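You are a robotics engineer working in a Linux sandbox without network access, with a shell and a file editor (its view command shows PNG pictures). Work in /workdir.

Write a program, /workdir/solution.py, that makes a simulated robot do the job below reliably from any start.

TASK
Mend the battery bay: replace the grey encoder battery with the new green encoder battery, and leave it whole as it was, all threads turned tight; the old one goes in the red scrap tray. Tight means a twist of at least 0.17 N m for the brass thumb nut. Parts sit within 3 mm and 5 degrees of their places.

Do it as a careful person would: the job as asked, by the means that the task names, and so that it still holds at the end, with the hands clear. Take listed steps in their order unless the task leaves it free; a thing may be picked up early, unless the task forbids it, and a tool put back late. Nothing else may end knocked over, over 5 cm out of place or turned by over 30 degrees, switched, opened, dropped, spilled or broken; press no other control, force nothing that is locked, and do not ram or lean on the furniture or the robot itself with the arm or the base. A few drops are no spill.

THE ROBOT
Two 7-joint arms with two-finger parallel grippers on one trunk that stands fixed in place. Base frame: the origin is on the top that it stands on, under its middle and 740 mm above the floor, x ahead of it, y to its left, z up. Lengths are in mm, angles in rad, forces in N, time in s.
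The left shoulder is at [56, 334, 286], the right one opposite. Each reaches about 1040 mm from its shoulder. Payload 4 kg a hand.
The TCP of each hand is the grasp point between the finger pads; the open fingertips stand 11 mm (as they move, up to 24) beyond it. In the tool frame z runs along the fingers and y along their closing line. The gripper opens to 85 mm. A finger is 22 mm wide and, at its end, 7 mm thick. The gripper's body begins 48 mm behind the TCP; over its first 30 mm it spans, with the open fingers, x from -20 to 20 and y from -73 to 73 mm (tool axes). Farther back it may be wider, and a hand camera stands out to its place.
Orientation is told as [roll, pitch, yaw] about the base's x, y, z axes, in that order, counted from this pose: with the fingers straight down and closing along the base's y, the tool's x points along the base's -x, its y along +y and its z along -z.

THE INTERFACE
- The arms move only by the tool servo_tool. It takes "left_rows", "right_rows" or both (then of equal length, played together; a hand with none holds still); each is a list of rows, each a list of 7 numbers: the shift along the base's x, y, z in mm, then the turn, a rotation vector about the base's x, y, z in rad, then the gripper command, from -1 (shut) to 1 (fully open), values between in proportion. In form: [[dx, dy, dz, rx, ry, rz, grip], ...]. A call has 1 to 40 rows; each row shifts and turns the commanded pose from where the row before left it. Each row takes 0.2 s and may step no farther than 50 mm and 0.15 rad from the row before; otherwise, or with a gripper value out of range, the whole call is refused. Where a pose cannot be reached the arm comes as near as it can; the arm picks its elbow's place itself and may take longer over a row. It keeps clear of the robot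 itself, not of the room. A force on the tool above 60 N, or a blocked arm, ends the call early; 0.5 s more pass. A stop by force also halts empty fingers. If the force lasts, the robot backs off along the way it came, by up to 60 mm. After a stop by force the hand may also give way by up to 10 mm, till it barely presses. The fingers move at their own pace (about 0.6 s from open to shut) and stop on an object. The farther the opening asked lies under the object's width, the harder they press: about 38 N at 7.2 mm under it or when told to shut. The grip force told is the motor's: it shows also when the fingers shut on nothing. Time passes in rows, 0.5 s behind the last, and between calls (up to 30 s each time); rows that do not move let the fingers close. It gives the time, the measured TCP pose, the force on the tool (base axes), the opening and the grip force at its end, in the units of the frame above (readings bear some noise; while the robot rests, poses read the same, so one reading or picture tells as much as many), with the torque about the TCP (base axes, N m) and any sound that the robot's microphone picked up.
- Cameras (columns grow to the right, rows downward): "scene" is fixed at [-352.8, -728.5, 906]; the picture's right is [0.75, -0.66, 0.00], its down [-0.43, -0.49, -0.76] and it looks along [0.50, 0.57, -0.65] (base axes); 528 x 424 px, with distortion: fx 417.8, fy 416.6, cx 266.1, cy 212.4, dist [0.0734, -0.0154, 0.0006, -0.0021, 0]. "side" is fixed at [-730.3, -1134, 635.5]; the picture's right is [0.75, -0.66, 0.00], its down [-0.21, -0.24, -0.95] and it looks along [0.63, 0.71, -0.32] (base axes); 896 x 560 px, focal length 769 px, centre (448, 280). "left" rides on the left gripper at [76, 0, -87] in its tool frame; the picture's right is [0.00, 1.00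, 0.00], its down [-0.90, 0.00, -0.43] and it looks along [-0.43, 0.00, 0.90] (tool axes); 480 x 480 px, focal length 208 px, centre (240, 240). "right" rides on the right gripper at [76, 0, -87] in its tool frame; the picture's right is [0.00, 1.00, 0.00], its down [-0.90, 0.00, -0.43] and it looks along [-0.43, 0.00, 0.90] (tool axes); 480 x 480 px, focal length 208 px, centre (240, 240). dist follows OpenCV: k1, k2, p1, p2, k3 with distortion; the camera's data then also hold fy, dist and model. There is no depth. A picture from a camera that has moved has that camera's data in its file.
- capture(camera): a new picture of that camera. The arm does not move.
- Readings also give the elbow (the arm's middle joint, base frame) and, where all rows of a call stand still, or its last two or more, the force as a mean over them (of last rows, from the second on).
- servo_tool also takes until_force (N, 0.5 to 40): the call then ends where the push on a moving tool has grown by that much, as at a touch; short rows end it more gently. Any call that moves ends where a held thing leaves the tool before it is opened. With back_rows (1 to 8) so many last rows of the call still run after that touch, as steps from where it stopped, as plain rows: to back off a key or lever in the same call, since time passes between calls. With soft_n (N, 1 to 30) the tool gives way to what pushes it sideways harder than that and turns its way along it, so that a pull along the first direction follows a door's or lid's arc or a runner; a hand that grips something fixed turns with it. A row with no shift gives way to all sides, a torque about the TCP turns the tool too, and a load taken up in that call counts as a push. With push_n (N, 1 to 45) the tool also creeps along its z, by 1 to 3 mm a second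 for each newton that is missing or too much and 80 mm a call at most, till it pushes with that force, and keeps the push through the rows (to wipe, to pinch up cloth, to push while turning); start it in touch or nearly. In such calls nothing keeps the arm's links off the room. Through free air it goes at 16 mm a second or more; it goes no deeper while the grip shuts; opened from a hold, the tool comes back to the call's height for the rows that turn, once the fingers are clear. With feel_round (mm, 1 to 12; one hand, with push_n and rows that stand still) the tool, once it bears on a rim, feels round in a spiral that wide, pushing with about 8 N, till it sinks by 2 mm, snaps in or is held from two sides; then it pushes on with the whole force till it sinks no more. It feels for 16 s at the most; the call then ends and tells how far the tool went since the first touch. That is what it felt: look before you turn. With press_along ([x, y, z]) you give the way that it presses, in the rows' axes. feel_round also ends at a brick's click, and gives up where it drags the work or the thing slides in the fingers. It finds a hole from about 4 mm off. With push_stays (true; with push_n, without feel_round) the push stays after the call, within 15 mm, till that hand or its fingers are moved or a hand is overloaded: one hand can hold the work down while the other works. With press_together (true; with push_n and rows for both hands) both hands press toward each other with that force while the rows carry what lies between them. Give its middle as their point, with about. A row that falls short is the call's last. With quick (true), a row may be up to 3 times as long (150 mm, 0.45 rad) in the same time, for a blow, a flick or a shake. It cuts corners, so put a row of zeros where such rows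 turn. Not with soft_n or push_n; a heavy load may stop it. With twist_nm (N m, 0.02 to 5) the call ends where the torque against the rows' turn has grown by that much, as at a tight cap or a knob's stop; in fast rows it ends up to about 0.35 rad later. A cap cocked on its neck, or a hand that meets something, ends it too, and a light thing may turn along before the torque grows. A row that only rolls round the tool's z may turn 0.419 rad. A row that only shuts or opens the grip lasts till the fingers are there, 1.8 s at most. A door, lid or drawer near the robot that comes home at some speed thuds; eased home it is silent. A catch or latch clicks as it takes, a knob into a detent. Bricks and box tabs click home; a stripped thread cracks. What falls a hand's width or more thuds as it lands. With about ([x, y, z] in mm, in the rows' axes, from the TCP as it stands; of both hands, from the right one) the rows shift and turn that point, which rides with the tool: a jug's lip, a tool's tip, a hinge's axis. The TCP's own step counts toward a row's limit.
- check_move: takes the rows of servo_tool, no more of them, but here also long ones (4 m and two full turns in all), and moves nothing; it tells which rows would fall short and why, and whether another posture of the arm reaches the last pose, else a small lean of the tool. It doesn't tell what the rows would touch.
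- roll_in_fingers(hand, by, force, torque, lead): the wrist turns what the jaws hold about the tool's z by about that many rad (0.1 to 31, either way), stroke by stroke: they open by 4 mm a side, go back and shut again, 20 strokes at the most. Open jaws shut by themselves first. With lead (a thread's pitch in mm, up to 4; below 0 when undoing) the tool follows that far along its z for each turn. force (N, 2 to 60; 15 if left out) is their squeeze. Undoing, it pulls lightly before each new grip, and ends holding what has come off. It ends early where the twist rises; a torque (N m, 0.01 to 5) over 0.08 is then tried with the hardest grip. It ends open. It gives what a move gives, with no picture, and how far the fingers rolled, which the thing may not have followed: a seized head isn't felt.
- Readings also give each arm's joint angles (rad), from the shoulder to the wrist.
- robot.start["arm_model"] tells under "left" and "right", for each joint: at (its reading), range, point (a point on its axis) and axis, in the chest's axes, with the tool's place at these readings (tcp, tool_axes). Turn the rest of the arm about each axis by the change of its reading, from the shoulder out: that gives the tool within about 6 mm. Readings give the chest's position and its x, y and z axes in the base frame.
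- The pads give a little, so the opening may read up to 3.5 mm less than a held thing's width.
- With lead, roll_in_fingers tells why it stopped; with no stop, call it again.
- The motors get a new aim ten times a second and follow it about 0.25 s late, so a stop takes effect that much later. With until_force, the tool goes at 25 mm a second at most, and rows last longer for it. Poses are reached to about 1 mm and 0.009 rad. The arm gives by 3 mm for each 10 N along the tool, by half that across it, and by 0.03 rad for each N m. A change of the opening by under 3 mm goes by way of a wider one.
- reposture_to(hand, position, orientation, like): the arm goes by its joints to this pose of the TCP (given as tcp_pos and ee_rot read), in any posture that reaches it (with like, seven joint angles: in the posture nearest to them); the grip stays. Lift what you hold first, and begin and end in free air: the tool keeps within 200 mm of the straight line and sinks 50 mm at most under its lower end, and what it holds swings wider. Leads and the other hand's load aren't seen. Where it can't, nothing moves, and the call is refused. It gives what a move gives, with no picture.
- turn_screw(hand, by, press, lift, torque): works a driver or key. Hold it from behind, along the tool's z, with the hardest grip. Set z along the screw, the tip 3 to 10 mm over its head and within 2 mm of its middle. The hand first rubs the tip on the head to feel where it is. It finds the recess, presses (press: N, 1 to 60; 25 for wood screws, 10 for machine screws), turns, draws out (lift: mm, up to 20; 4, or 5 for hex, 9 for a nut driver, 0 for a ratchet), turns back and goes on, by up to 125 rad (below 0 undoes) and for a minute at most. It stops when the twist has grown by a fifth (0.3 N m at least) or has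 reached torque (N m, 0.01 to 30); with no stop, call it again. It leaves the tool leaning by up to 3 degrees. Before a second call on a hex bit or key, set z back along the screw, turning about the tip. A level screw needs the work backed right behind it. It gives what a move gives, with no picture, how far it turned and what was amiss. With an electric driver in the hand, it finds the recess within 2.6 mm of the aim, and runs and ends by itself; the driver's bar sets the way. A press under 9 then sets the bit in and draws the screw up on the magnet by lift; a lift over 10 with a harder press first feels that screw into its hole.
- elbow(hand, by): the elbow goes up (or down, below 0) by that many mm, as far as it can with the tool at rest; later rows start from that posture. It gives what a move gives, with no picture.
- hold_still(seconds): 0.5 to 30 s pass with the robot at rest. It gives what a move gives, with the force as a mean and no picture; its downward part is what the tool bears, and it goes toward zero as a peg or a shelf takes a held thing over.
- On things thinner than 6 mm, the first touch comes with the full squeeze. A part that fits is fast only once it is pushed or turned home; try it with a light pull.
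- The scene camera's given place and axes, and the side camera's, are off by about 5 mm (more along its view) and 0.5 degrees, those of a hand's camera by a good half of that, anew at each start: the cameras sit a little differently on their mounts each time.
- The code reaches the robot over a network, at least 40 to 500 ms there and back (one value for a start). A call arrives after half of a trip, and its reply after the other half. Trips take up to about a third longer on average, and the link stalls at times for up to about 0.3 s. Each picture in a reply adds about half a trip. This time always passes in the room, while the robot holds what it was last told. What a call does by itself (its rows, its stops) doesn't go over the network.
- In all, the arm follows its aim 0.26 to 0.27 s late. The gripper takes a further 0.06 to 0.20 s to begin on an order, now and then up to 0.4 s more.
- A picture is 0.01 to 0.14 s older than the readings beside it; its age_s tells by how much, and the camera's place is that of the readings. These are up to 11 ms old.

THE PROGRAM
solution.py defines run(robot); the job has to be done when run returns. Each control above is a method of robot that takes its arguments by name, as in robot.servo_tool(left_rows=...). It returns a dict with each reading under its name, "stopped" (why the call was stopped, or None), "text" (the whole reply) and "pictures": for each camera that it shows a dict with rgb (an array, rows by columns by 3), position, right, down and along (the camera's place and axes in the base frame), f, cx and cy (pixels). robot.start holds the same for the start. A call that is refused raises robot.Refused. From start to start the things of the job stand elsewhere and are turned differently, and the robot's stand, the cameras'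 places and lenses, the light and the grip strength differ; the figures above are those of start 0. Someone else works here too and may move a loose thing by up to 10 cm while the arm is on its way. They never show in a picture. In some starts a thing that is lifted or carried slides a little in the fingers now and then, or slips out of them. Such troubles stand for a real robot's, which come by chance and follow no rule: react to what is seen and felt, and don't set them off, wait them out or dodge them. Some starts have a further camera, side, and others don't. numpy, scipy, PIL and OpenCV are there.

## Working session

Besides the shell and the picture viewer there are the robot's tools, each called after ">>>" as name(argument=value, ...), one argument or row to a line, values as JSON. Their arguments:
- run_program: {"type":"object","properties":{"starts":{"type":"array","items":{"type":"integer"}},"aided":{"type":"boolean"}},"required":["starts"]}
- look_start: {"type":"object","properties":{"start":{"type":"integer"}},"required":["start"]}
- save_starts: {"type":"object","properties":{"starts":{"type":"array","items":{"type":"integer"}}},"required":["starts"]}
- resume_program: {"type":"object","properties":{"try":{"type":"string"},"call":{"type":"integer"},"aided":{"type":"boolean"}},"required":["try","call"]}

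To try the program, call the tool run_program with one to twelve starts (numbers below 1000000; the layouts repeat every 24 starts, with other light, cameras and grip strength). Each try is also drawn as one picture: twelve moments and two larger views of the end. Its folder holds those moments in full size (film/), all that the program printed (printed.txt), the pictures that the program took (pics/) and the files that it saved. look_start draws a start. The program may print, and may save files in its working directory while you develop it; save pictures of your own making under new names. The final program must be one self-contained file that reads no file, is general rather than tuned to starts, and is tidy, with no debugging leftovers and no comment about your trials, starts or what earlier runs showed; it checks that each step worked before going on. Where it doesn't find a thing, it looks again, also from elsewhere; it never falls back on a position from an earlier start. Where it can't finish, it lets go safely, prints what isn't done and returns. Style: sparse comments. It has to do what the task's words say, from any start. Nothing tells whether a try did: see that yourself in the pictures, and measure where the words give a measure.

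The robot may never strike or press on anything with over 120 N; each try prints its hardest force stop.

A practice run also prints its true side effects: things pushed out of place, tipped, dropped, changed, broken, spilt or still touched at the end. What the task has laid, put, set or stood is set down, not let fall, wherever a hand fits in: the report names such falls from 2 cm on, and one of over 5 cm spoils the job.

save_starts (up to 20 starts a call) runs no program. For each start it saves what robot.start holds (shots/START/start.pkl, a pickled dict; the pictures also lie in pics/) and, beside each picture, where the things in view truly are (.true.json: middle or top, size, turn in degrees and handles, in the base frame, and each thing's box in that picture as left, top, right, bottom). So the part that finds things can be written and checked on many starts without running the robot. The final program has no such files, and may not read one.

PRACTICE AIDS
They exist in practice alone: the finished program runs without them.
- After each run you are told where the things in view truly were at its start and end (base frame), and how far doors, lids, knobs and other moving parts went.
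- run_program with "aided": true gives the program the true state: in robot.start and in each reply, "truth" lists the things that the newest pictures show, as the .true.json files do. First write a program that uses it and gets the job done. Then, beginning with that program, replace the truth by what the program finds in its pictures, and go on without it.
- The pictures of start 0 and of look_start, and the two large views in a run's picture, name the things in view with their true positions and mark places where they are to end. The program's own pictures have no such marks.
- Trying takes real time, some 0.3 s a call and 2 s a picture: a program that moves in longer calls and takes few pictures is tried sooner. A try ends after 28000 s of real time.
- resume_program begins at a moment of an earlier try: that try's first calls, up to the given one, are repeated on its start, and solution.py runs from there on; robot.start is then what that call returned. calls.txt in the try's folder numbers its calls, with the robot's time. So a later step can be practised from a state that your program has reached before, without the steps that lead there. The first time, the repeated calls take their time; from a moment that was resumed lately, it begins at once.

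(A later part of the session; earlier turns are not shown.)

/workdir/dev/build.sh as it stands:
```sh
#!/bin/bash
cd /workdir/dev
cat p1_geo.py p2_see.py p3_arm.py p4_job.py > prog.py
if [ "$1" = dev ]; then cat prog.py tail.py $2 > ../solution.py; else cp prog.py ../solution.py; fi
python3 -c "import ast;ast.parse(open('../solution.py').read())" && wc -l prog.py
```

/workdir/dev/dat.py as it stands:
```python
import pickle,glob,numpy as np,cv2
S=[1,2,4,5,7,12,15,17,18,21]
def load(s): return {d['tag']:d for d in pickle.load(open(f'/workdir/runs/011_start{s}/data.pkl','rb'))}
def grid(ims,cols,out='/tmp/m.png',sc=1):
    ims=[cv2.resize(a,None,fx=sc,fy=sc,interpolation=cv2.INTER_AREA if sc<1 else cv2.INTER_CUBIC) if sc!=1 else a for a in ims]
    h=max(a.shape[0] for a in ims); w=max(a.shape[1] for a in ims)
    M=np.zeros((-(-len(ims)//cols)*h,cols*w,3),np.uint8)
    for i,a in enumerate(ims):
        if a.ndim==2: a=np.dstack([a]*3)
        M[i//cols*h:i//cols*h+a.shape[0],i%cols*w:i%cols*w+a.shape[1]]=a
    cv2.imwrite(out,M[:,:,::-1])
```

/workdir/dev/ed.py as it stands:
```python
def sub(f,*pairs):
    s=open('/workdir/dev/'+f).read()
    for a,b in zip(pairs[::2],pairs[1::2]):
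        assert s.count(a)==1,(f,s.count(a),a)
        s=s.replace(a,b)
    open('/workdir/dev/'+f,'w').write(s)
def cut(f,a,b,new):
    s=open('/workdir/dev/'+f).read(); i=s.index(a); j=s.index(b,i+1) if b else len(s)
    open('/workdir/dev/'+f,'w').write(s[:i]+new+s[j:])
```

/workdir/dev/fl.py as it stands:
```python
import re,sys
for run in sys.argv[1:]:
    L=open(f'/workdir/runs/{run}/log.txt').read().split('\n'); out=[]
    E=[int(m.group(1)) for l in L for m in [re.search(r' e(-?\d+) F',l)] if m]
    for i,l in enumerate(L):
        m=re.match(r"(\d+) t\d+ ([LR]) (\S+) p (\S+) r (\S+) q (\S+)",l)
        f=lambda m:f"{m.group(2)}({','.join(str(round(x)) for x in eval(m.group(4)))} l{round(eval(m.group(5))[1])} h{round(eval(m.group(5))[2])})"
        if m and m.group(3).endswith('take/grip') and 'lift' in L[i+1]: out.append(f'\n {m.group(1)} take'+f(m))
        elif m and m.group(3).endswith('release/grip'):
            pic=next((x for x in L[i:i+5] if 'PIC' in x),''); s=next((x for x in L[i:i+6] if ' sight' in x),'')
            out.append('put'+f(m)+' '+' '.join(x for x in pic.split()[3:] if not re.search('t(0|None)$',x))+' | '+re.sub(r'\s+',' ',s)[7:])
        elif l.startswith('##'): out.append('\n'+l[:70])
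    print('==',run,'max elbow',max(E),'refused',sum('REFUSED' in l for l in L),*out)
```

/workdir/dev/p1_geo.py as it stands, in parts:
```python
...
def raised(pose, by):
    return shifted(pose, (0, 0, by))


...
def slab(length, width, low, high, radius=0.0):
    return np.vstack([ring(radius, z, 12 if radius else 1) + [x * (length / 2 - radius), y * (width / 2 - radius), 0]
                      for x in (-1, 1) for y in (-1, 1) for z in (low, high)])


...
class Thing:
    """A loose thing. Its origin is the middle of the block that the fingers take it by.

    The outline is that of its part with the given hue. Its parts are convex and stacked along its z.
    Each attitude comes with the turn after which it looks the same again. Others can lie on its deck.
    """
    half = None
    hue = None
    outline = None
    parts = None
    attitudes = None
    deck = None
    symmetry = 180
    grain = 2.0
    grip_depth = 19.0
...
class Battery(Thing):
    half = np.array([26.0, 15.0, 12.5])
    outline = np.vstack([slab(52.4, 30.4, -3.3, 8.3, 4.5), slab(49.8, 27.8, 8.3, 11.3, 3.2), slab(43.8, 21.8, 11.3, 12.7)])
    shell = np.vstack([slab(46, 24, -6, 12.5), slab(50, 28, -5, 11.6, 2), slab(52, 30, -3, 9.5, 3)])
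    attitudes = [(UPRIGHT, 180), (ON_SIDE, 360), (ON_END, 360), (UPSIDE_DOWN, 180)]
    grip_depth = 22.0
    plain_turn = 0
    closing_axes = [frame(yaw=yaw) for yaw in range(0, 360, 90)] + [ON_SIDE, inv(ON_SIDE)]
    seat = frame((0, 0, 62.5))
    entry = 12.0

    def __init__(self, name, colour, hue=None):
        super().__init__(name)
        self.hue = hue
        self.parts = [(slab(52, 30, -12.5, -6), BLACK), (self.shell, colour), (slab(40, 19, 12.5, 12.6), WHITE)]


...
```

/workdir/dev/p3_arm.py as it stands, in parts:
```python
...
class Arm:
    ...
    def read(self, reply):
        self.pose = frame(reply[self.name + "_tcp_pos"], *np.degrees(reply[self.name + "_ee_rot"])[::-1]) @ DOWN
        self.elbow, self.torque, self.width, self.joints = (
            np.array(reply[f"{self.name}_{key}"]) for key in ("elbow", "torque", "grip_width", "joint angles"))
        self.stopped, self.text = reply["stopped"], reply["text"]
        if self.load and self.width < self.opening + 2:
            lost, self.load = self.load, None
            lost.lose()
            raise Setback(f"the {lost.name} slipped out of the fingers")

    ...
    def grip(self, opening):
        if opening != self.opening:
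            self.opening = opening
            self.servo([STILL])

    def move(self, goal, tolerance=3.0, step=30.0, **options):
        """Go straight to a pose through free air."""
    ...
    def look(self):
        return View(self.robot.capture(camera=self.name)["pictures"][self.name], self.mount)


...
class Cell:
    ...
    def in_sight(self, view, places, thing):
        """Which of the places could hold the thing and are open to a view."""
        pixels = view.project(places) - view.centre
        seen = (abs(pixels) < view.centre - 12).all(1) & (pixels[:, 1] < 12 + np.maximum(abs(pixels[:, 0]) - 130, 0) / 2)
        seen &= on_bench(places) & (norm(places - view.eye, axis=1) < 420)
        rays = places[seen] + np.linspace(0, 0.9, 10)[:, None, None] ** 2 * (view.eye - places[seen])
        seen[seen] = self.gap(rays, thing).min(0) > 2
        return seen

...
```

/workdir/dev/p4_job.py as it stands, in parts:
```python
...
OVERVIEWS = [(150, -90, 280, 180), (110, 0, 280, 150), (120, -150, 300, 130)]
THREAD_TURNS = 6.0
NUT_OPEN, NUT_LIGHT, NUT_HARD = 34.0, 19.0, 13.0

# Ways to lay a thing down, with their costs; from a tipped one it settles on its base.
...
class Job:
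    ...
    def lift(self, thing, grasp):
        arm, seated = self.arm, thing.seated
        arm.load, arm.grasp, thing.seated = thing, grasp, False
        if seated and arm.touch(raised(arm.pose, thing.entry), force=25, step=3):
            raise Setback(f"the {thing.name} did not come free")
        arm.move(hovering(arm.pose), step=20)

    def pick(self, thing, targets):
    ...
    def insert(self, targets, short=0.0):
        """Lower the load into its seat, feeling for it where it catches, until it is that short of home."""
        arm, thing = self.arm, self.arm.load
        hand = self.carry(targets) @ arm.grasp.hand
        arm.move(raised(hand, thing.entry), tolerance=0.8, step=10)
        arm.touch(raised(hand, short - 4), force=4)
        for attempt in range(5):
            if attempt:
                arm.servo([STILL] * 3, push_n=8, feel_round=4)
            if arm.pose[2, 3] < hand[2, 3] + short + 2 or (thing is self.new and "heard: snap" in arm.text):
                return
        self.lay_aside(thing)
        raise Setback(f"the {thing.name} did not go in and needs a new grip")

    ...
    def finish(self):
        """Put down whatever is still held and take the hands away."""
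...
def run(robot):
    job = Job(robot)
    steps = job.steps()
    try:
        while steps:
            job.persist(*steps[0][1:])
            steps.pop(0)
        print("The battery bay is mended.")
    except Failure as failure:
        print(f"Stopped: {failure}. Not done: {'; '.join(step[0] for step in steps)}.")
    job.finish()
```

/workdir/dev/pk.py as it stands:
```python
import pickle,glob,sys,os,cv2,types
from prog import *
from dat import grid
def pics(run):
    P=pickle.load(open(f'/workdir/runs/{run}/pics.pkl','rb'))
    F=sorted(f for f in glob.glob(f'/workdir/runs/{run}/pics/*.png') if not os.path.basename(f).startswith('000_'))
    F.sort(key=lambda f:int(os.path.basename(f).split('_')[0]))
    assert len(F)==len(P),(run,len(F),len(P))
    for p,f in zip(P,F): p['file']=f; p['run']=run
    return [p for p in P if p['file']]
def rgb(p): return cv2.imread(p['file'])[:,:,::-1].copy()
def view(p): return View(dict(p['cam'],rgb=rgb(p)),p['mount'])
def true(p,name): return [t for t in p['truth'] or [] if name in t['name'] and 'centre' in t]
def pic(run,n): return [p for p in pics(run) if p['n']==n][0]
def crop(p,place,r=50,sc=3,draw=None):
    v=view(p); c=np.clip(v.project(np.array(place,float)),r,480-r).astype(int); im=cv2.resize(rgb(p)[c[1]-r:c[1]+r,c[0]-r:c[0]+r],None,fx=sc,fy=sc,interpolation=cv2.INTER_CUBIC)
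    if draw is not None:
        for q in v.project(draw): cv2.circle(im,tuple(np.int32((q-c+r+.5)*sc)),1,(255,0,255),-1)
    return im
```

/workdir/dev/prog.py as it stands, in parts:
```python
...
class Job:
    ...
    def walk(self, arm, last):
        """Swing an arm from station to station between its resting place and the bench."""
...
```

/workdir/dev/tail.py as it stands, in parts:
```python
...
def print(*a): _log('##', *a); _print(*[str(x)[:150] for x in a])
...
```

```bash
cd /workdir/dev; sh1() { sed -E 's/ T [^ ]+//; s/ [a-z_\/]*\/([a-z_]+\/[a-z_]+\/[a-z_]+) / \1 /; s/ +/ /g' | cut -c1-$1; }; grep -h -B3 "## Setback" ../runs/019_start*/log.txt | sh1 200; python3 - <<'EOF'
from pk import *
import re
L=open('/workdir/runs/019_start4/log.txt').read().split('\n'); i=[k for k,l in enumerate(L) if '## Setback' in l][0]; n=int(L[i-2].split()[0]); p=pic('019_start4',n); cv2.imwrite('/tmp/m.png',rgb(p)[:,:,::-1])
EOF
```

```text
465 t920 L pick/take/move p 87.1,-127.4,67.0 r 0.5,0.0,29.6 q -0.0,0.0,0.7,1.1 e87 F -0.1,0.0,0.4 w 37.2 
466 take/confirm/look PIC cov[165,1,87]y-91.0t0 gre[165,0,63]y-90.0t0 bra[150,-123,12]y-60.0t90 bra[107,-195,8]y142.0t0 gre[114,171,17]y-103.0t0 red[113,171,4]y-101.0tNone scr[113,171,13]y-101.0t0
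 sight right thumb nut 0.99 [ 106.7 -194.4 8. ] 120.0 up [0. 0. 1.] 0.1s
## Setback: the right thumb nut is not where it was
--
469 t935 L travel/glide/move p 107.0,-194.5,152.4 r -0.1,0.0,-149.9 q 0.0,-0.0,1.0,-2.0 e87 F -0.3,1.1,0.5 w 37.2 
470 take/confirm/look PIC cov[165,1,87]y-91.0t0 gre[165,0,63]y-90.0t0 bra[150,-123,12]y-60.0t90 bra[116,-222,8]y141.0t0 gre[114,171,17]y-103.0t0 red[113,171,4]y-101.0tNone scr[113,171,13]y-101.0t0
 sight right thumb nut 0.91 [ 115.6 -222.7 8. ] 120.0 up [0. 0. 1.] 0.6s
## Setback: the right thumb nut is not where it was
--
258 t522 L pick/take/move p 86.6,-207.6,55.7 r 0.0,44.8,179.7 q -0.4,1.1,1.4,-2.6 e23 F 0.1,0.2,0.5 w 36.9 
259 take/confirm/look PIC cov[115,0,87]y-90.0t0 gre[88,-133,13]y97.0t0 bra[74,-192,8]y91.0t0 bra[166,-156,12]y-89.0t90 gre[115,0,63]y-90.0t0 red[37,196,4]y-75.0tNone scr[37,196,13]y-75.0t0
 sight left thumb nut 0.82 [ 75.9 -191.5 8. ] -0.0 up [0. 0. 1.] 0.1s
## Setback: the left thumb nut is not where it was
```

View /tmp/m.png

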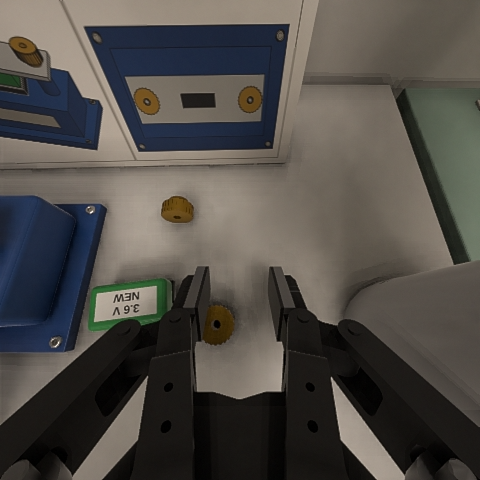

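```bash
cd /workdir/dev; awk 'length>120{print FILENAME":"FNR": "length}' p[1-4]*.py; python3 - <<'EOF'
import ast,re,collections
s=open('prog.py').read(); t=ast.parse(s)
names=set()
for n in ast.walk(t):
    if isinstance(n,(ast.FunctionDef,ast.ClassDef)): names.add(n.name)
    elif isinstance(n,ast.Name) and isinstance(n.ctx,ast.Store): names.add(n.id)
    elif isinstance(n,ast.Attribute) and isinstance(n.ctx,ast.Store): names.add(n.attr)
    elif isinstance(n,ast.alias): names.add(n.asname or n.name)
    elif isinstance(n,ast.arg): names.add(n.arg)
print([n for n in names if len(re.findall(r'\b'+n+r'\b',s))<2])
print([l.strip() for l in s.split('\n') if '#' in l and '----' not in l])
EOF
```

```text
p1_geo.py:302: 123
p3_arm.py:202: 121
[]
['# A hand that leans sideways on a straight wrist throws the elbow out.', '# Ways to lay a thing down, with their costs; from a tipped one it settles on its base.']
```

```bash
cd /workdir/dev; python3 - <<'EOF'
from ed import *
sub('p1_geo.py','''slab(49.8, 27.8, 8.3, 11.3, 3.2), slab(43.8''','''slab(49.8, 27.8, 8.3, 11.3, 3.2),
                         slab(43.8''','''    Each attitude comes with the turn after which it looks the same again. Others can lie on its deck.
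''','''    Each attitude comes with the turn after which it looks the same again. Others can lie on its deck.
    The grain is the step in which it is sought.
''')
sub('p3_arm.py','''        seen = (abs(pixels) < view.centre - 12).all(1) & (pixels[:, 1] < 12 + np.maximum(abs(pixels[:, 0]) - 130, 0) / 2)
''','''        past_fingers = pixels[:, 1] < 12 + np.maximum(abs(pixels[:, 0]) - 130, 0) / 2
        seen = past_fingers & (abs(pixels) < view.centre - 12).all(1)
''')
sub('p4_job.py','''steps)}.")
    job.finish()''','''steps)}.")
    finally:
        job.finish()''')
EOF
./build.sh dev
```

```text
1476 prog.py
```

>>> run_program(
  starts=[24,26,29,30,32,34],
)

```text
start 24: the program ran to its end; ended at 450 s after 191 calls; force stops 0; side effects: none; picture: runs/020_start24/film.png
truly, at the start (base frame, mm): battery cover middle [115.0, 0.0, 87.0], turned -90.0 degrees; green encoder battery middle [43.0, -235.0, 13.0], turned -67.0 degrees; brass thumb nut middle [115.0, 56.0, 90.0], turned -90.0 degrees; brass thumb nut middle [115.0, -56.0, 90.0], turned -90.0 degrees; grey encoder battery middle [115.0, 0.0, 63.0], turned -90.0 degrees; red scrap tray top [44.0, 165.0, 4.0], turned -109.0 degrees; gripper leaflet middle [214.0, -690.0, 133.0], turned -90.0 degrees; carton leaflet middle [234.0, 910.0, 133.0], turned -90.0 degrees; red tape gun middle [-86.0, 644.0, 29.0], turned 10.0 degrees
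truly, at the end (base frame, mm): battery cover middle [115.0, 0.0, 87.0], turned -90.0 degrees; green encoder battery middle [43.0, -235.0, 13.0], turned -67.0 degrees; brass thumb nut middle [201.0, -80.0, 12.0], turned 5.0 degrees; brass thumb nut middle [100.0, -143.0, 8.0], turned 96.0 degrees; grey encoder battery middle [115.0, 0.0, 63.0], turned -90.0 degrees; red scrap tray top [44.0, 165.0, 4.0], turned -109.0 degrees; gripper leaflet middle [214.0, -690.0, 133.0], turned -90.0 degrees; carton leaflet middle [234.0, 910.0, 133.0], turned -90.0 degrees; red tape gun middle [-86.0, 644.0, 29.0], turned 10.0 degrees
Setback: the left thumb nut slipped out of the fingers
Stopped: no hand fits round the left thumb nut. Not done: take off the left thumb nut; take off the cover; put the grey battery in the scrap tray; fit

start 26: the program ran to its end; ended at 1098 s after 531 calls; force stops 0; side effects: none; picture: runs/020_start26/film.png
truly, at the start (base frame, mm): battery cover middle [115.0, 0.0, 87.0], turned -90.0 degrees; green encoder battery middle [51.0, -114.0, 13.0], turned 137.0 degrees; brass thumb nut middle [115.0, 56.0, 90.0], turned -90.0 degrees; brass thumb nut middle [115.0, -56.0, 90.0], turned -90.0 degrees; grey encoder battery middle [115.0, 0.0, 63.0], turned -90.0 degrees; red scrap tray top [102.0, 207.0, 4.0], turned -85.0 degrees; gripper leaflet middle [214.0, -690.0, 133.0], turned -90.0 degrees; carton leaflet middle [234.0, 910.0, 133.0], turned -90.0 degrees; red tape gun middle [-86.0, 644.0, 29.0], turned 10.0 degrees
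truly, at the end (base frame, mm): battery cover middle [115.0, -1.0, 86.0], turned -90.0 degrees; brass thumb nut middle [115.0, 56.0, 90.0], turned 3.0 degrees; brass thumb nut middle [115.0, -56.0, 90.0], turned 160.0 degrees; grey encoder battery middle [101.0, 208.0, 17.0], turned -116.0 degrees; red scrap tray top [102.0, 207.0, 4.0], turned -85.0 degrees; gripper leaflet middle [214.0, -690.0, 133.0], turned -90.0 degrees; carton leaflet middle [234.0, 910.0, 133.0], turned -90.0 degrees; red tape gun middle [-86.0, 644.0, 29.0], turned 10.0 degrees
Setback: the right thumb nut slipped out of the fingers
Setback: the green battery slipped out of the fingers
The battery bay is mended.

start 29: the program ran to its end; ended at 1083 s after 542 calls; force stops 0; side effects: none; picture: runs/020_start29/film.png
truly, at the start (base frame, mm): battery cover middle [165.0, 0.0, 87.0], turned -90.0 degrees; green encoder battery middle [52.0, -230.0, 13.0], turned 96.0 degrees; brass thumb nut middle [165.0, 56.0, 90.0], turned -90.0 degrees; brass thumb nut middle [165.0, -56.0, 90.0], turned -90.0 degrees; grey encoder battery middle [165.0, 0.0, 63.0], turned -90.0 degrees; red scrap tray top [153.0, 198.0, 4.0], turned -74.0 degrees; gripper leaflet middle [264.0, -690.0, 133.0], turned -90.0 degrees; jaw sensor middle [55.0, -540.0, 14.0], turned -90.0 degrees; blue air fitting middle [60.0, -470.0, 13.0], turned -90.0 degrees; red tape gun middle [-36.0, 644.0, 29.0], turned 10.0 degrees; spacer bush middle [-15.0, -540.0, 8.0], turned -180.0 degrees; knurled nut middle [-10.0, -470.0, 8.0], turned -90.0 degrees; carton leaflet middle [284.0, 910.0, 133.0], turned -90.0 degrees; sliding jaw middle [-85.0, -543.0, 19.0], turned 90.0 degrees; gripper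 finger middle [-85.0, -471.0, 26.0], turned 90.0 degrees
truly, at the end (base frame, mm): battery cover middle [165.0, 1.0, 86.0], turned -90.0 degrees; green encoder battery middle [165.0, 0.0, 63.0], turned -91.0 degrees; brass thumb nut middle [165.0, 56.0, 90.0], turned 128.0 degrees; brass thumb nut middle [165.0, -56.0, 90.0], turned 128.0 degrees; grey encoder battery middle [153.0, 200.0, 17.0], turned -104.0 degrees; red scrap tray top [153.0, 198.0, 4.0], turned -74.0 degrees; gripper leaflet middle [264.0, -690.0, 133.0], turned -90.0 degrees; carton leaflet middle [284.0, 910.0, 133.0], turned -90.0 degrees; red tape gun middle [-36.0, 644.0, 29.0], turned 10.0 degrees; brown carton back top flap middle [4.0, 870.0, 11.0], turned to 0.0 degrees (shut 90.0, open 0.0); jaw sensor middle [55.0, -540.0, 14.0], turned -90.0 degrees
truly, parts that move: brown carton back top flap turns from 90 (shut) to 0 (open) degrees: 0 at the start, 0 to 0 on the way, 0 at the end
Setback: the right thumb nut is not where it was
The battery bay is mended.

start 30: the program ran to its end; ended at 858 s after 278 calls; force stops 0; side effects: eb flat is still touched; picture: runs/020_start30/film.png
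truly, at the start (base frame, mm): battery cover middle [115.0, 0.0, 87.0], turned -90.0 degrees; green encoder battery middle [155.0, -125.0, 13.0], turned 76.0 degrees; brass thumb nut middle [115.0, 56.0, 90.0], turned -90.0 degrees; brass thumb nut middle [115.0, -56.0, 90.0], turned -90.0 degrees; grey encoder battery middle [115.0, 0.0, 63.0], turned -90.0 degrees; red scrap tray top [21.0, 170.0, 4.0], turned -118.0 degrees; gripper leaflet middle [214.0, -690.0, 133.0], turned -90.0 degrees; carton leaflet middle [234.0, 910.0, 133.0], turned -90.0 degrees; red tape gun middle [-86.0, 644.0, 29.0], turned 10.0 degrees
truly, at the end (base frame, mm): battery cover middle [35.0, -160.0, 10.0], turned -60.0 degrees; green encoder battery middle [155.0, -125.0, 13.0], turned 76.0 degrees; brass thumb nut middle [134.0, -209.0, 8.0], turned 121.0 degrees; brass thumb nut middle [84.0, -145.0, 8.0], turned 90.0 degrees; grey encoder battery middle [58.0, 34.0, 51.0], turned -74.0 degrees; red scrap tray top [21.0, 170.0, 4.0], turned -118.0 degrees; gripper leaflet middle [214.0, -690.0, 133.0], turned -90.0 degrees; carton leaflet middle [234.0, 910.0, 133.0], turned -90.0 degrees; red tape gun middle [-86.0, 644.0, 29.0], turned 10.0 degrees
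Setback: the grey battery slipped out of the fingers
Stopped: no hand fits round the grey battery. Not done: put the grey battery in the scrap tray; fit the green battery; refit the cover; refit and tigh

start 32: the program ran to its end; ended at 1192 s after 472 calls; force stops 0; side effects: none; picture: runs/020_start32/film.png
truly, at the start (base frame, mm): battery cover middle [115.0, 0.0, 87.0], turned -90.0 degrees; green encoder battery middle [77.0, -146.0, 13.0], turned 113.0 degrees; brass thumb nut middle [115.0, 56.0, 90.0], turned -90.0 degrees; brass thumb nut middle [115.0, -56.0, 90.0], turned -90.0 degrees; grey encoder battery middle [115.0, 0.0, 63.0], turned -90.0 degrees; red scrap tray top [43.0, 182.0, 4.0], turned -66.0 degrees; gripper leaflet middle [214.0, -690.0, 133.0], turned -90.0 degrees; carton leaflet middle [234.0, 910.0, 133.0], turned -90.0 degrees; red tape gun middle [-86.0, 644.0, 29.0], turned 10.0 degrees
truly, at the end (base frame, mm): battery cover middle [115.0, 1.0, 86.0], turned -89.0 degrees; green encoder battery middle [115.0, 0.0, 63.0], turned -90.0 degrees; brass thumb nut middle [115.0, 56.0, 90.0], turned -24.0 degrees; brass thumb nut middle [115.0, -56.0, 90.0], turned 54.0 degrees; grey encoder battery middle [43.0, 179.0, 17.0], turned -97.0 degrees; red scrap tray top [43.0, 182.0, 4.0], turned -66.0 degrees; gripper leaflet middle [214.0, -690.0, 133.0], turned -90.0 degrees; carton leaflet middle [234.0, 910.0, 133.0], turned -90.0 degrees; red tape gun middle [-86.0, 644.0, 29.0], turned 10.0 degrees
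The battery bay is mended.

start 34: the program ran to its end; ended at 1170 s after 492 calls; force stops 0; side effects: none; picture: runs/020_start34/film.png
truly, at the start (base frame, mm): battery cover middle [115.0, 0.0, 87.0], turned -90.0 degrees; green encoder battery middle [129.0, -183.0, 13.0], turned 0.0 degrees; brass thumb nut middle [115.0, 56.0, 90.0], turned -90.0 degrees; brass thumb nut middle [115.0, -56.0, 90.0], turned -90.0 degrees; grey encoder battery middle [115.0, 0.0, 63.0], turned -90.0 degrees; red scrap tray top [15.0, 188.0, 4.0], turned -91.0 degrees; gripper leaflet middle [214.0, -690.0, 133.0], turned -90.0 degrees; carton leaflet middle [234.0, 910.0, 133.0], turned -90.0 degrees; red tape gun middle [-86.0, 644.0, 29.0], turned 10.0 degrees
truly, at the end (base frame, mm): battery cover middle [114.0, 0.0, 86.0], turned -90.0 degrees; green encoder battery middle [115.0, 0.0, 63.0], turned -90.0 degrees; brass thumb nut middle [115.0, 56.0, 90.0], turned 44.0 degrees; brass thumb nut middle [115.0, -56.0, 90.0], turned 160.0 degrees; grey encoder battery middle [15.0, 187.0, 17.0], turned -92.0 degrees; red scrap tray top [15.0, 188.0, 4.0], turned -91.0 degrees; gripper leaflet middle [214.0, -690.0, 133.0], turned -90.0 degrees; carton leaflet middle [234.0, 910.0, 133.0], turned -90.0 degrees; red tape gun middle [-86.0, 644.0, 29.0], turned 10.0 degrees
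The battery bay is mended.
```

```bash
cd /workdir/dev; sh1() { sed -E 's/ T [^ ]+//; s/ [a-z_\/]*\/([a-z_]+\/[a-z_]+\/[a-z_]+) / \1 /; s/ +/ /g' | cut -c1-$1; }; for r in 24 30; do grep -h -B4 -A5 "## Setback" ../runs/020_start$r/log.txt | sh1 210; done; grep " sight grey" ../runs/020_start30/log.txt | sh1 100;  python3 - <<'EOF'
from pk import *
P=pics('020_start24'); a=P[-1]; print(a['leaflet'].round(2))
Q=pics('020_start30'); Q=[q for q in Q if 'look_round' in q['where']]
print([ (q['n'],q['pose'][:3,3].round().tolist()) for q in Q])
grid([rgb(a)]+[rgb(q) for q in Q[:2]],3)
EOF
```

```text
182 t425 L remove_nut/touch p 114.8,56.3,119.5 r 0.1,-0.3,-179.7 q 0.2,-0.1,0.6,-1.3 e71 F -2.8,-1.7,-3.0 w 24.8 
183 t426 L remove_nut/lift/touch p 115.9,56.2,138.6 r 0.0,-0.1,-179.8 q 0.2,-0.1,0.7,-1.3 e67 F 0.4,-0.4,-0.5 w 24.8 
184 t428 L remove_nut/lift/move p 115.8,55.7,151.1 r 0.0,-0.2,-179.8 q 0.2,-0.1,0.7,-1.3 e68 F -0.6,0.2,-0.9 w 24.8 
185 t430 L travel/glide/move p 128.1,-177.2,150.0 r -0.3,-0.1,179.7 q 0.2,-0.1,1.0,-1.3 e70 F -0.4,-0.3,-0.8 w 19.4 STOP row 9 (left hand): the held thing left the tool; the commanded pose is now the heard: thu
## Setback: the left thumb nut slipped out of the fingers
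186 locate/look_round/look PIC
 sight left thumb nut 0.95 [201.3 -81.9 12.5] 179.9 up [0. 1. 0.] 2.9s
## Stopped: no hand fits round the left thumb nut. Not done: take off the left thumb nut; take off the cover; put the grey battery in the scrap tray; fit the green battery; refit the cover; refit and tighten th
187 t438 L travel/glide/move p 163.6,120.4,340.7 r 0.4,-0.1,-179.8 q 0.3,0.1,1.4,-1.2 e59 F 0.5,-0.1,0.2 w 19.4 
188 t440 L glide/tuck/swing p 163.6,120.3,340.9 r 0.2,-0.1,-179.8 q 0.0,0.0,1.4,-1.1 e38 F 0.2,-0.3,0.0 w 19.4 
216 t510 R take/descend/move p 116.0,0.7,83.7 r 0.0,0.0,0.8 q -0.1,0.1,0.5,1.6 e119 F -0.7,0.7,-0.6 w 65.0 
217 t511 R pick/take/grip p 115.9,0.1,83.8 r -0.1,0.0,0.7 q -0.1,0.1,0.5,1.6 e119 F 0.7,0.2,0.8 w 52.1 
218 t512 R take/lift/touch p 116.3,0.5,95.9 r 0.0,0.0,0.8 q -0.2,0.1,0.6,1.6 e115 F -0.4,-0.2,-0.3 w 52.1 heard: pop
219 t514 R take/lift/move p 116.8,1.0,151.8 r 0.0,0.0,0.8 q -0.2,0.1,0.8,1.7 e108 F -0.6,1.0,-0.5 w 42.1 
## Setback: the grey battery slipped out of the fingers
220 locate/look_round/look PIC
 sight grey battery 0.0 14.0s
221 t529 R travel/glide/move p 116.6,1.1,152.0 r 0.0,0.0,0.8 q -0.2,0.1,0.8,1.7 e108 F 0.2,-0.3,0.1 w 42.1 STOP row 1 (right hand): the held thing left the tool; the commanded pose is now the
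222 t530 R travel/glide/move p 114.4,-1.3,200.2 r 0.1,0.0,0.0 q -0.2,0.1,0.9,1.7 e95 F 0.4,0.1,-0.3 w 42.1 
223 locate/look_round/look PIC
 sight grey battery 0.0 14.0s
 sight grey battery 0.0 14.5s
 sight grey battery 0.65 [55.9 31.9 12.5] -73.1 up [ 0. 0. -1.] 9.4s
 sight grey battery 0.0 15.1s
 sight grey battery 0.51 [175.5 -7.9 15. ] 91.5 up [0. 1. 0.] 14.6s
 sight grey battery 0.45 [ 9.3 96.6 12.5] 153.2 up [0. 0. 1.] 9.2s
 sight grey battery 0.5 [-22.8 226.7 12.5] 62.8 up [0. 0. 1.] 9.8s
 sight grey battery 0.5 [110.6 382.4 12.5] 1.7 up [0. 0. 1.] 10.2s
 sight grey battery 0.47 [-22.8 227.7 12.5] 62.1 up [0. 0. 1.] 13.1s
 sight grey battery 0.0 3.3s
 sight grey battery 0.49 [45.8 41.9 12.5] -70.5 up [ 0. 0. -1.] 16.9s
 sight grey battery 0.54 [179.6 41.7 15. ] 90.6 up [0. 1. 0.] 12.0s
 sight grey battery 0.0 17.7s
 sight grey battery 0.64 [ 43.6 -154.5 31. ] 27.9 up [-1. 0. 0.] 15.6s
 sight grey battery 0.0 10.6s
 sight grey battery 0.56 [ 41.8 -161.3 31. ] 34.6 up [-1. 0. 0.] 10.0s
 sight grey battery 0.0 11.4s
 sight grey battery 0.59 [ 179. -132.8 15. ] 74.4 up [0. 1. 0.] 13.8s
[[  0.95   0.     0.31 207.  ]
 [  0.     1.     0.    64.  ]
 [ -0.31   0.     0.95   0.  ]
 [  0.     0.     0.     1.  ]]
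[(220, [117.0, 1.0, 152.0]), (223, [114.0, -1.0, 200.0]), (226, [116.0, 0.0, 171.0]), (229, [116.0, -1.0, 200.0]), (231, [116.0, 150.0, 200.0]), (234, [115.0, 120.0, 171.0]), (236, [30.0, 161.0, 170.0]), (239, [175.0, 251.0, 201.0]), (242, [116.0, 150.0, 200.0]), (251, [165.0, 120.0, 340.0]), (253, [116.0, -1.0, 199.0]), (256, [115.0, -0.0, 171.0]), (259, [117.0, -1.0, 200.0]), (261, [116.0, -150.0, 200.0]), (264, [118.0, -119.0, 171.0]), (266, [29.0, -160.0, 169.0]), (270, [175.0, -251.0, 200.0]), (274, [117.0, -151.0, 200.0])]
```

View /tmp/m.png

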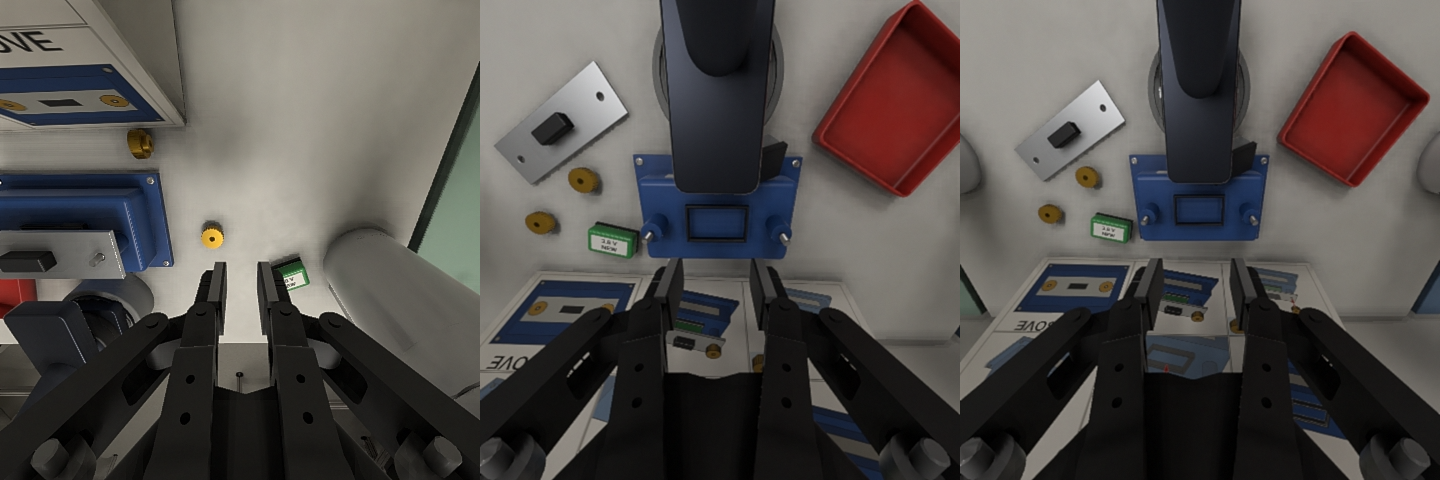

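```bash
cd /workdir/dev; mkdir -p old2; cp p[1-4]*.py old2/; python3 - <<'EOF'
from ed import *
sub('p3_arm.py','self.width < self.opening + 2:','self.width < self.opening + 1.2:')
sub('p4_job.py','''did not come free")
''','''did not come free")
        arm.grip(arm.width - GENTLE_SQUEEZE)
''','''        arm.move(raised(hand, thing.entry), tolerance=0.8, step=10)
''','''        arm.move(raised(hand, thing.entry), tolerance=0.8, step=10)
        arm.grip(arm.width - 6.5)
''','THREAD_TURNS = 6.0\n','THREAD_TURNS = 6.0\nGENTLE_SQUEEZE = 2.4\n','34.0, 19.0, 13.0','34.0, 18.5, 13.0')
EOF
cat > x5.py <<'EOF'
_steps = Job.steps
Job.steps = lambda s: _steps(s)[:9]
_loc = Job.locate
def _l(s, t):
    if t.fallen and t.pose is None and not getattr(s, 'seen', 0):
        s.arm.look()
    return _loc(s, t)
Job.locate = _l
EOF
./build.sh dev x5.py
```

```text
1479 prog.py
```

>>> run_program(
  starts=[24,30,26],
  aided=true,
)

```text
start 24: the program ran to its end; ended at 675 s after 295 calls; force stops 0; side effects: none; picture: runs/021_start24/film.png
truly, at the start (base frame, mm): battery cover middle [115.0, 0.0, 87.0], turned -90.0 degrees; green encoder battery middle [43.0, -235.0, 13.0], turned -67.0 degrees; brass thumb nut middle [115.0, 56.0, 90.0], turned -90.0 degrees; brass thumb nut middle [115.0, -56.0, 90.0], turned -90.0 degrees; grey encoder battery middle [115.0, 0.0, 63.0], turned -90.0 degrees; red scrap tray top [44.0, 165.0, 4.0], turned -109.0 degrees; gripper leaflet middle [214.0, -690.0, 133.0], turned -90.0 degrees; carton leaflet middle [234.0, 910.0, 133.0], turned -90.0 degrees; red tape gun middle [-86.0, 644.0, 29.0], turned 10.0 degrees
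truly, at the end (base frame, mm): battery cover middle [210.0, -271.0, 10.0], turned -90.0 degrees; green encoder battery middle [115.0, 0.0, 63.0], turned -90.0 degrees; brass thumb nut middle [129.0, -208.0, 8.0], turned 93.0 degrees; brass thumb nut middle [98.0, -143.0, 8.0], turned 96.0 degrees; grey encoder battery middle [46.0, 164.0, 17.0], turned -80.0 degrees; red scrap tray top [44.0, 165.0, 4.0], turned -109.0 degrees; gripper leaflet middle [214.0, -690.0, 133.0], turned -90.0 degrees; carton leaflet middle [234.0, 910.0, 133.0], turned -90.0 degrees; red tape gun middle [-86.0, 644.0, 29.0], turned 10.0 degrees
Setback: the green battery is not where it was
The battery bay is mended.

start 30: the program ran to its end; ended at 656 s after 275 calls; force stops 0; side effects: none; picture: runs/021_start30/film.png
truly, at the start (base frame, mm): battery cover middle [115.0, 0.0, 87.0], turned -90.0 degrees; green encoder battery middle [155.0, -125.0, 13.0], turned 76.0 degrees; brass thumb nut middle [115.0, 56.0, 90.0], turned -90.0 degrees; brass thumb nut middle [115.0, -56.0, 90.0], turned -90.0 degrees; grey encoder battery middle [115.0, 0.0, 63.0], turned -90.0 degrees; red scrap tray top [21.0, 170.0, 4.0], turned -118.0 degrees; gripper leaflet middle [214.0, -690.0, 133.0], turned -90.0 degrees; carton leaflet middle [234.0, 910.0, 133.0], turned -90.0 degrees; red tape gun middle [-86.0, 644.0, 29.0], turned 10.0 degrees
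truly, at the end (base frame, mm): battery cover middle [36.0, -177.0, 10.0], turned 120.0 degrees; green encoder battery middle [115.0, 0.0, 63.0], turned -90.0 degrees; brass thumb nut middle [131.0, -209.0, 8.0], turned 128.0 degrees; brass thumb nut middle [83.0, -145.0, 8.0], turned 94.0 degrees; grey encoder battery middle [20.0, 168.0, 17.0], turned -87.0 degrees; red scrap tray top [21.0, 170.0, 4.0], turned -118.0 degrees; gripper leaflet middle [214.0, -690.0, 133.0], turned -90.0 degrees; carton leaflet middle [234.0, 910.0, 133.0], turned -90.0 degrees; red tape gun middle [-86.0, 644.0, 29.0], turned 10.0 degrees
The battery bay is mended.

start 26: the program ran to its end; ended at 648 s after 311 calls; force stops 0; side effects: none; picture: runs/021_start26/film.png
truly, at the start (base frame, mm): battery cover middle [115.0, 0.0, 87.0], turned -90.0 degrees; green encoder battery middle [51.0, -114.0, 13.0], turned 137.0 degrees; brass thumb nut middle [115.0, 56.0, 90.0], turned -90.0 degrees; brass thumb nut middle [115.0, -56.0, 90.0], turned -90.0 degrees; grey encoder battery middle [115.0, 0.0, 63.0], turned -90.0 degrees; red scrap tray top [102.0, 207.0, 4.0], turned -85.0 degrees; gripper leaflet middle [214.0, -690.0, 133.0], turned -90.0 degrees; carton leaflet middle [234.0, 910.0, 133.0], turned -90.0 degrees; red tape gun middle [-86.0, 644.0, 29.0], turned 10.0 degrees
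truly, at the end (base frame, mm): battery cover middle [213.0, 273.0, 10.0], turned -89.0 degrees; green encoder battery middle [115.0, 0.0, 63.0], turned -90.0 degrees; brass thumb nut middle [66.0, -193.0, 8.0], turned 124.0 degrees; brass thumb nut middle [115.0, -162.0, 8.0], turned 93.0 degrees; grey encoder battery middle [104.0, 206.0, 17.0], turned -115.0 degrees; red scrap tray top [102.0, 207.0, 4.0], turned -85.0 degrees; gripper leaflet middle [214.0, -690.0, 133.0], turned -90.0 degrees; carton leaflet middle [234.0, 910.0, 133.0], turned -90.0 degrees; red tape gun middle [-86.0, 644.0, 29.0], turned 10.0 degrees
Setback: the cover slipped out of the fingers
The battery bay is mended.
```

```bash
cd /workdir/dev; sh1() { sed -E 's/ T [^ ]+//; s/ q [^ ]+//; s/ [a-z_\/]*\/([a-z_]+\/[a-z_]+\/[a-z_]+) / \1 /; s/ +/ /g' | cut -c1-$1; }; grep -h -B7 -A2 "## Setback" ../runs/021_start26/log.txt | sh1 150; echo; grep -h -B3 -A2 "## Setback" ../runs/020_start26/log.txt | sh1 150;  grep -h -A1 "lift/grip" ../runs/021_start30/log.txt | sh1 110; grep -c . ../runs/021_start24/log.txt;  grep -h -B2 -A1 "Setback.*slipped" ../runs/015*/log.txt | sh1 170
```

```text
207 t448 R travel/glide/move p 115.9,0.3,153.7 r 0.1,0.0,-89.6 e99 F -0.6,-0.1,0.1 w 26.7 
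208 t449 R take/descend/move p 115.7,0.2,131.5 r -0.2,-0.2,-89.6 e106 F 0.2,-0.1,-0.6 w 26.7 
209 t451 R take/descend/touch p 116.1,0.9,107.8 r 0.1,0.1,-89.6 e110 F 1.0,-0.7,-0.3 w 26.7 
210 t452 R pick/take/grip p 115.7,0.9,107.9 r 0.0,0.1,-89.7 e110 F -0.2,0.5,-0.8 w 13.8 
211 t454 R take/lift/touch p 115.6,0.5,129.8 r 0.0,0.1,-89.7 e109 F 0.0,0.7,0.1 w 13.8 
212 t456 R take/lift/grip p 115.7,0.5,129.5 r 0.0,0.1,-89.7 e109 F -0.3,-0.6,-1.1 w 13.8 
213 t457 R take/lift/move p 115.4,1.0,153.5 r 0.0,0.1,-89.7 e102 F 0.6,1.1,0.2 w 11.0 
## Setback: the cover slipped out of the fingers
214 pick/_l/look PIC cov[115,0,87]y-90.0t0 gre[51,-114,13]y137.0t0 bra[66,-193,8]y124.0t0 bra[115,-162,8]y93.0t0 gre[115,0,63]y-90.0t0 red[102,207,4]y
215 locate/look_round/look PIC cov[115,0,87]y-90.0t0 gre[51,-114,13]y137.0t0 bra[66,-193,8]y124.0t0 bra[115,-162,8]y93.0t0 gre[115,0,63]y-90.0t0 red[1

 sight green battery 0.81 [ 52. -114.5 12.5] 136.6 up [0. 0. 1.] 0.0s
 sight scrap tray 0.0 0.0s
115 t242 L relay/set_down/move p 117.8,-159.3,61.2 r 0.0,0.0,179.9 e100 F 0.6,-0.4,0.0 w 19.1 heard: thud
## Setback: the right thumb nut slipped out of the fingers
116 t242 L draw_back/move p 118.3,-159.2,60.7 r 0.0,0.0,179.9 e100 F 0.7,-0.1,0.9 w 19.1 STOP row 1 (left hand): the held thing left the tool; the com
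117 t245 L draw_back/move p 117.1,-159.1,152.7 r 0.1,0.0,179.9 e94 F -0.1,0.3,0.8 w 19.1 
--
277 t576 L take/descend/move p 50.8,-114.6,33.5 r 0.1,-0.2,46.9 e92 F 0.2,0.4,0.0 w 65.6 
278 t576 L pick/take/grip p 51.2,-114.8,33.5 r -0.3,-0.2,47.0 e90 F 0.1,-0.6,-0.3 w 52.1 
279 t578 L take/lift/move p 50.1,-116.0,150.1 r -0.2,-0.2,47.0 e96 F 0.4,0.0,0.0 w 41.8 
## Setback: the green battery slipped out of the fingers
280 locate/look_round/look PIC
 sight green battery 0.99 [ 58.6 -120. 12.5] 121.0 up [0. 0. 1.] 3.6s
104 t246 L remove_nut/lift/grip p 116.3,-58.2,138.6 r 0.4,0.2,-179.8 e47 F 0.2,0.1,-0.2 w 24.7 
105 t247 L remove_nut/lift/move p 115.7,-57.0,152.2 r 0.4,0.2,-179.9 e46 F -0.5,-0.4,-1.0 w 24.7 
--
180 t424 L remove_nut/lift/grip p 114.6,56.4,136.9 r 0.1,0.2,179.6 e63 F -0.2,-0.4,-1.0 w 24.7 
181 t425 L remove_nut/lift/move p 114.3,55.2,152.0 r 0.1,0.2,179.6 e62 F 0.2,0.5,-1.1 w 24.7 
--
201 t463 L take/lift/grip p 115.9,-0.9,130.0 r 0.0,0.1,89.7 e95 F 0.7,0.3,-1.1 w 14.0 
202 t464 L take/lift/move p 115.6,-0.3,153.4 r 0.0,-0.5,89.7 e90 F 0.6,0.2,-1.1 w 14.0 
--
229 t541 R take/lift/grip p 116.5,0.9,96.3 r -0.2,-0.1,0.1 e114 F -0.4,0.7,-0.1 w 52.0 
230 t542 R take/lift/move p 117.8,0.5,151.7 r 0.1,-0.2,0.1 e106 F -0.8,0.3,0.0 w 52.0 
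--
257 t612 L take/lift/grip p 153.7,-125.0,35.1 r -0.2,-0.3,-13.9 e138 F 0.8,-0.1,-0.3 w 51.7 
258 t614 L take/lift/move p 153.6,-123.5,152.4 r -0.2,-0.3,-13.9 e125 F 0.0,-0.1,0.6 w 51.7 
336
193 t438 L carry/travel/swing p 116.3,0.7,152.4 r 0.0,0.0,-30.1 e91 F 0.4,0.6,-1.4 w 14.1 
194 t439 L travel/glide/move p 69.2,-111.6,152.2 r 0.1,0.1,-30.2 e83 F -1.7,1.4,0.1 w 3.7 STOP row 6 (left hand): the held thing left the tool; the commanded pose is now 
## Setback: the cover slipped out of the fingers
195 locate/look_round/look PIC cov[-5,-157,10]y129.0t0 gre[175,-216,13]y-165.0t0 bra[35,-131,8]y99.0t0 bra[81,-143,8]y90.0t0 gre[115,0,63]y-90.0t0 red[71,188,4]y-70.0tNon
--
280 t641 L pick/take/grip p 35.7,-190.5,31.4 r 0.0,-0.2,-0.2 e58 F 0.5,-0.1,0.0 w 14.2 
281 t643 L take/lift/move p 34.4,-191.7,137.5 r -0.2,-0.2,-0.2 e62 F -0.4,0.3,1.8 w 3.4 STOP row 7 (left hand): the held thing left the tool; the commanded pose is now th
## Setback: the cover slipped out of the fingers
282 t644 L draw_back/move p 34.9,-190.5,148.7 r 0.0,-0.2,-0.2 e64 F 0.0,0.0,-0.1 w 3.4 
--
183 t417 L remove_nut/lift/move p 115.4,56.1,152.8 r 0.2,-0.2,179.9 e62 F 0.3,1.4,-0.6 w 24.6 
184 t420 L travel/glide/move p 103.3,-118.8,152.8 r -0.3,-0.1,179.9 e58 F -0.2,0.1,-0.1 w 19.1 STOP row 7 (left hand): the held thing left the tool; the commanded pose is
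## Setback: the left thumb nut slipped out of the fingers
185 locate/look_round/look PIC cov[115,0,87]y-90.0t0 gre[78,-121,13]y-112.0t0 bra[112,-29,93]y106.0t34 bra[116,-190,8]y96.0t0 gre[115,0,63]y-90.0t0 red[11,173,4]y-103.0tN
--
382 t930 L travel/glide/move p -17.0,-135.4,152.7 r -0.1,-7.5,60.0 e47 F -0.1,0.4,-0.2 w 23.1 heard: thud
383 t931 L travel/glide/move p -4.6,-144.6,153.1 r -0.3,-10.1,60.0 e42 F 1.1,0.5,-0.3 w 13.6 STOP row 2 (left hand): the held thing left the tool; the commanded pose is n
## Setback: the left thumb nut slipped out of the fingers
384 locate/look_round/look PIC cov[115,-1,87]y-90.0t0 gre[115,0,63]y-90.0t0 bra[-463,-356,-708]y56.0t44 bra[115,-56,90]y156.0t0 gre[76,190,17]y-35.0t0 red[74,189,4]y-65.0
```

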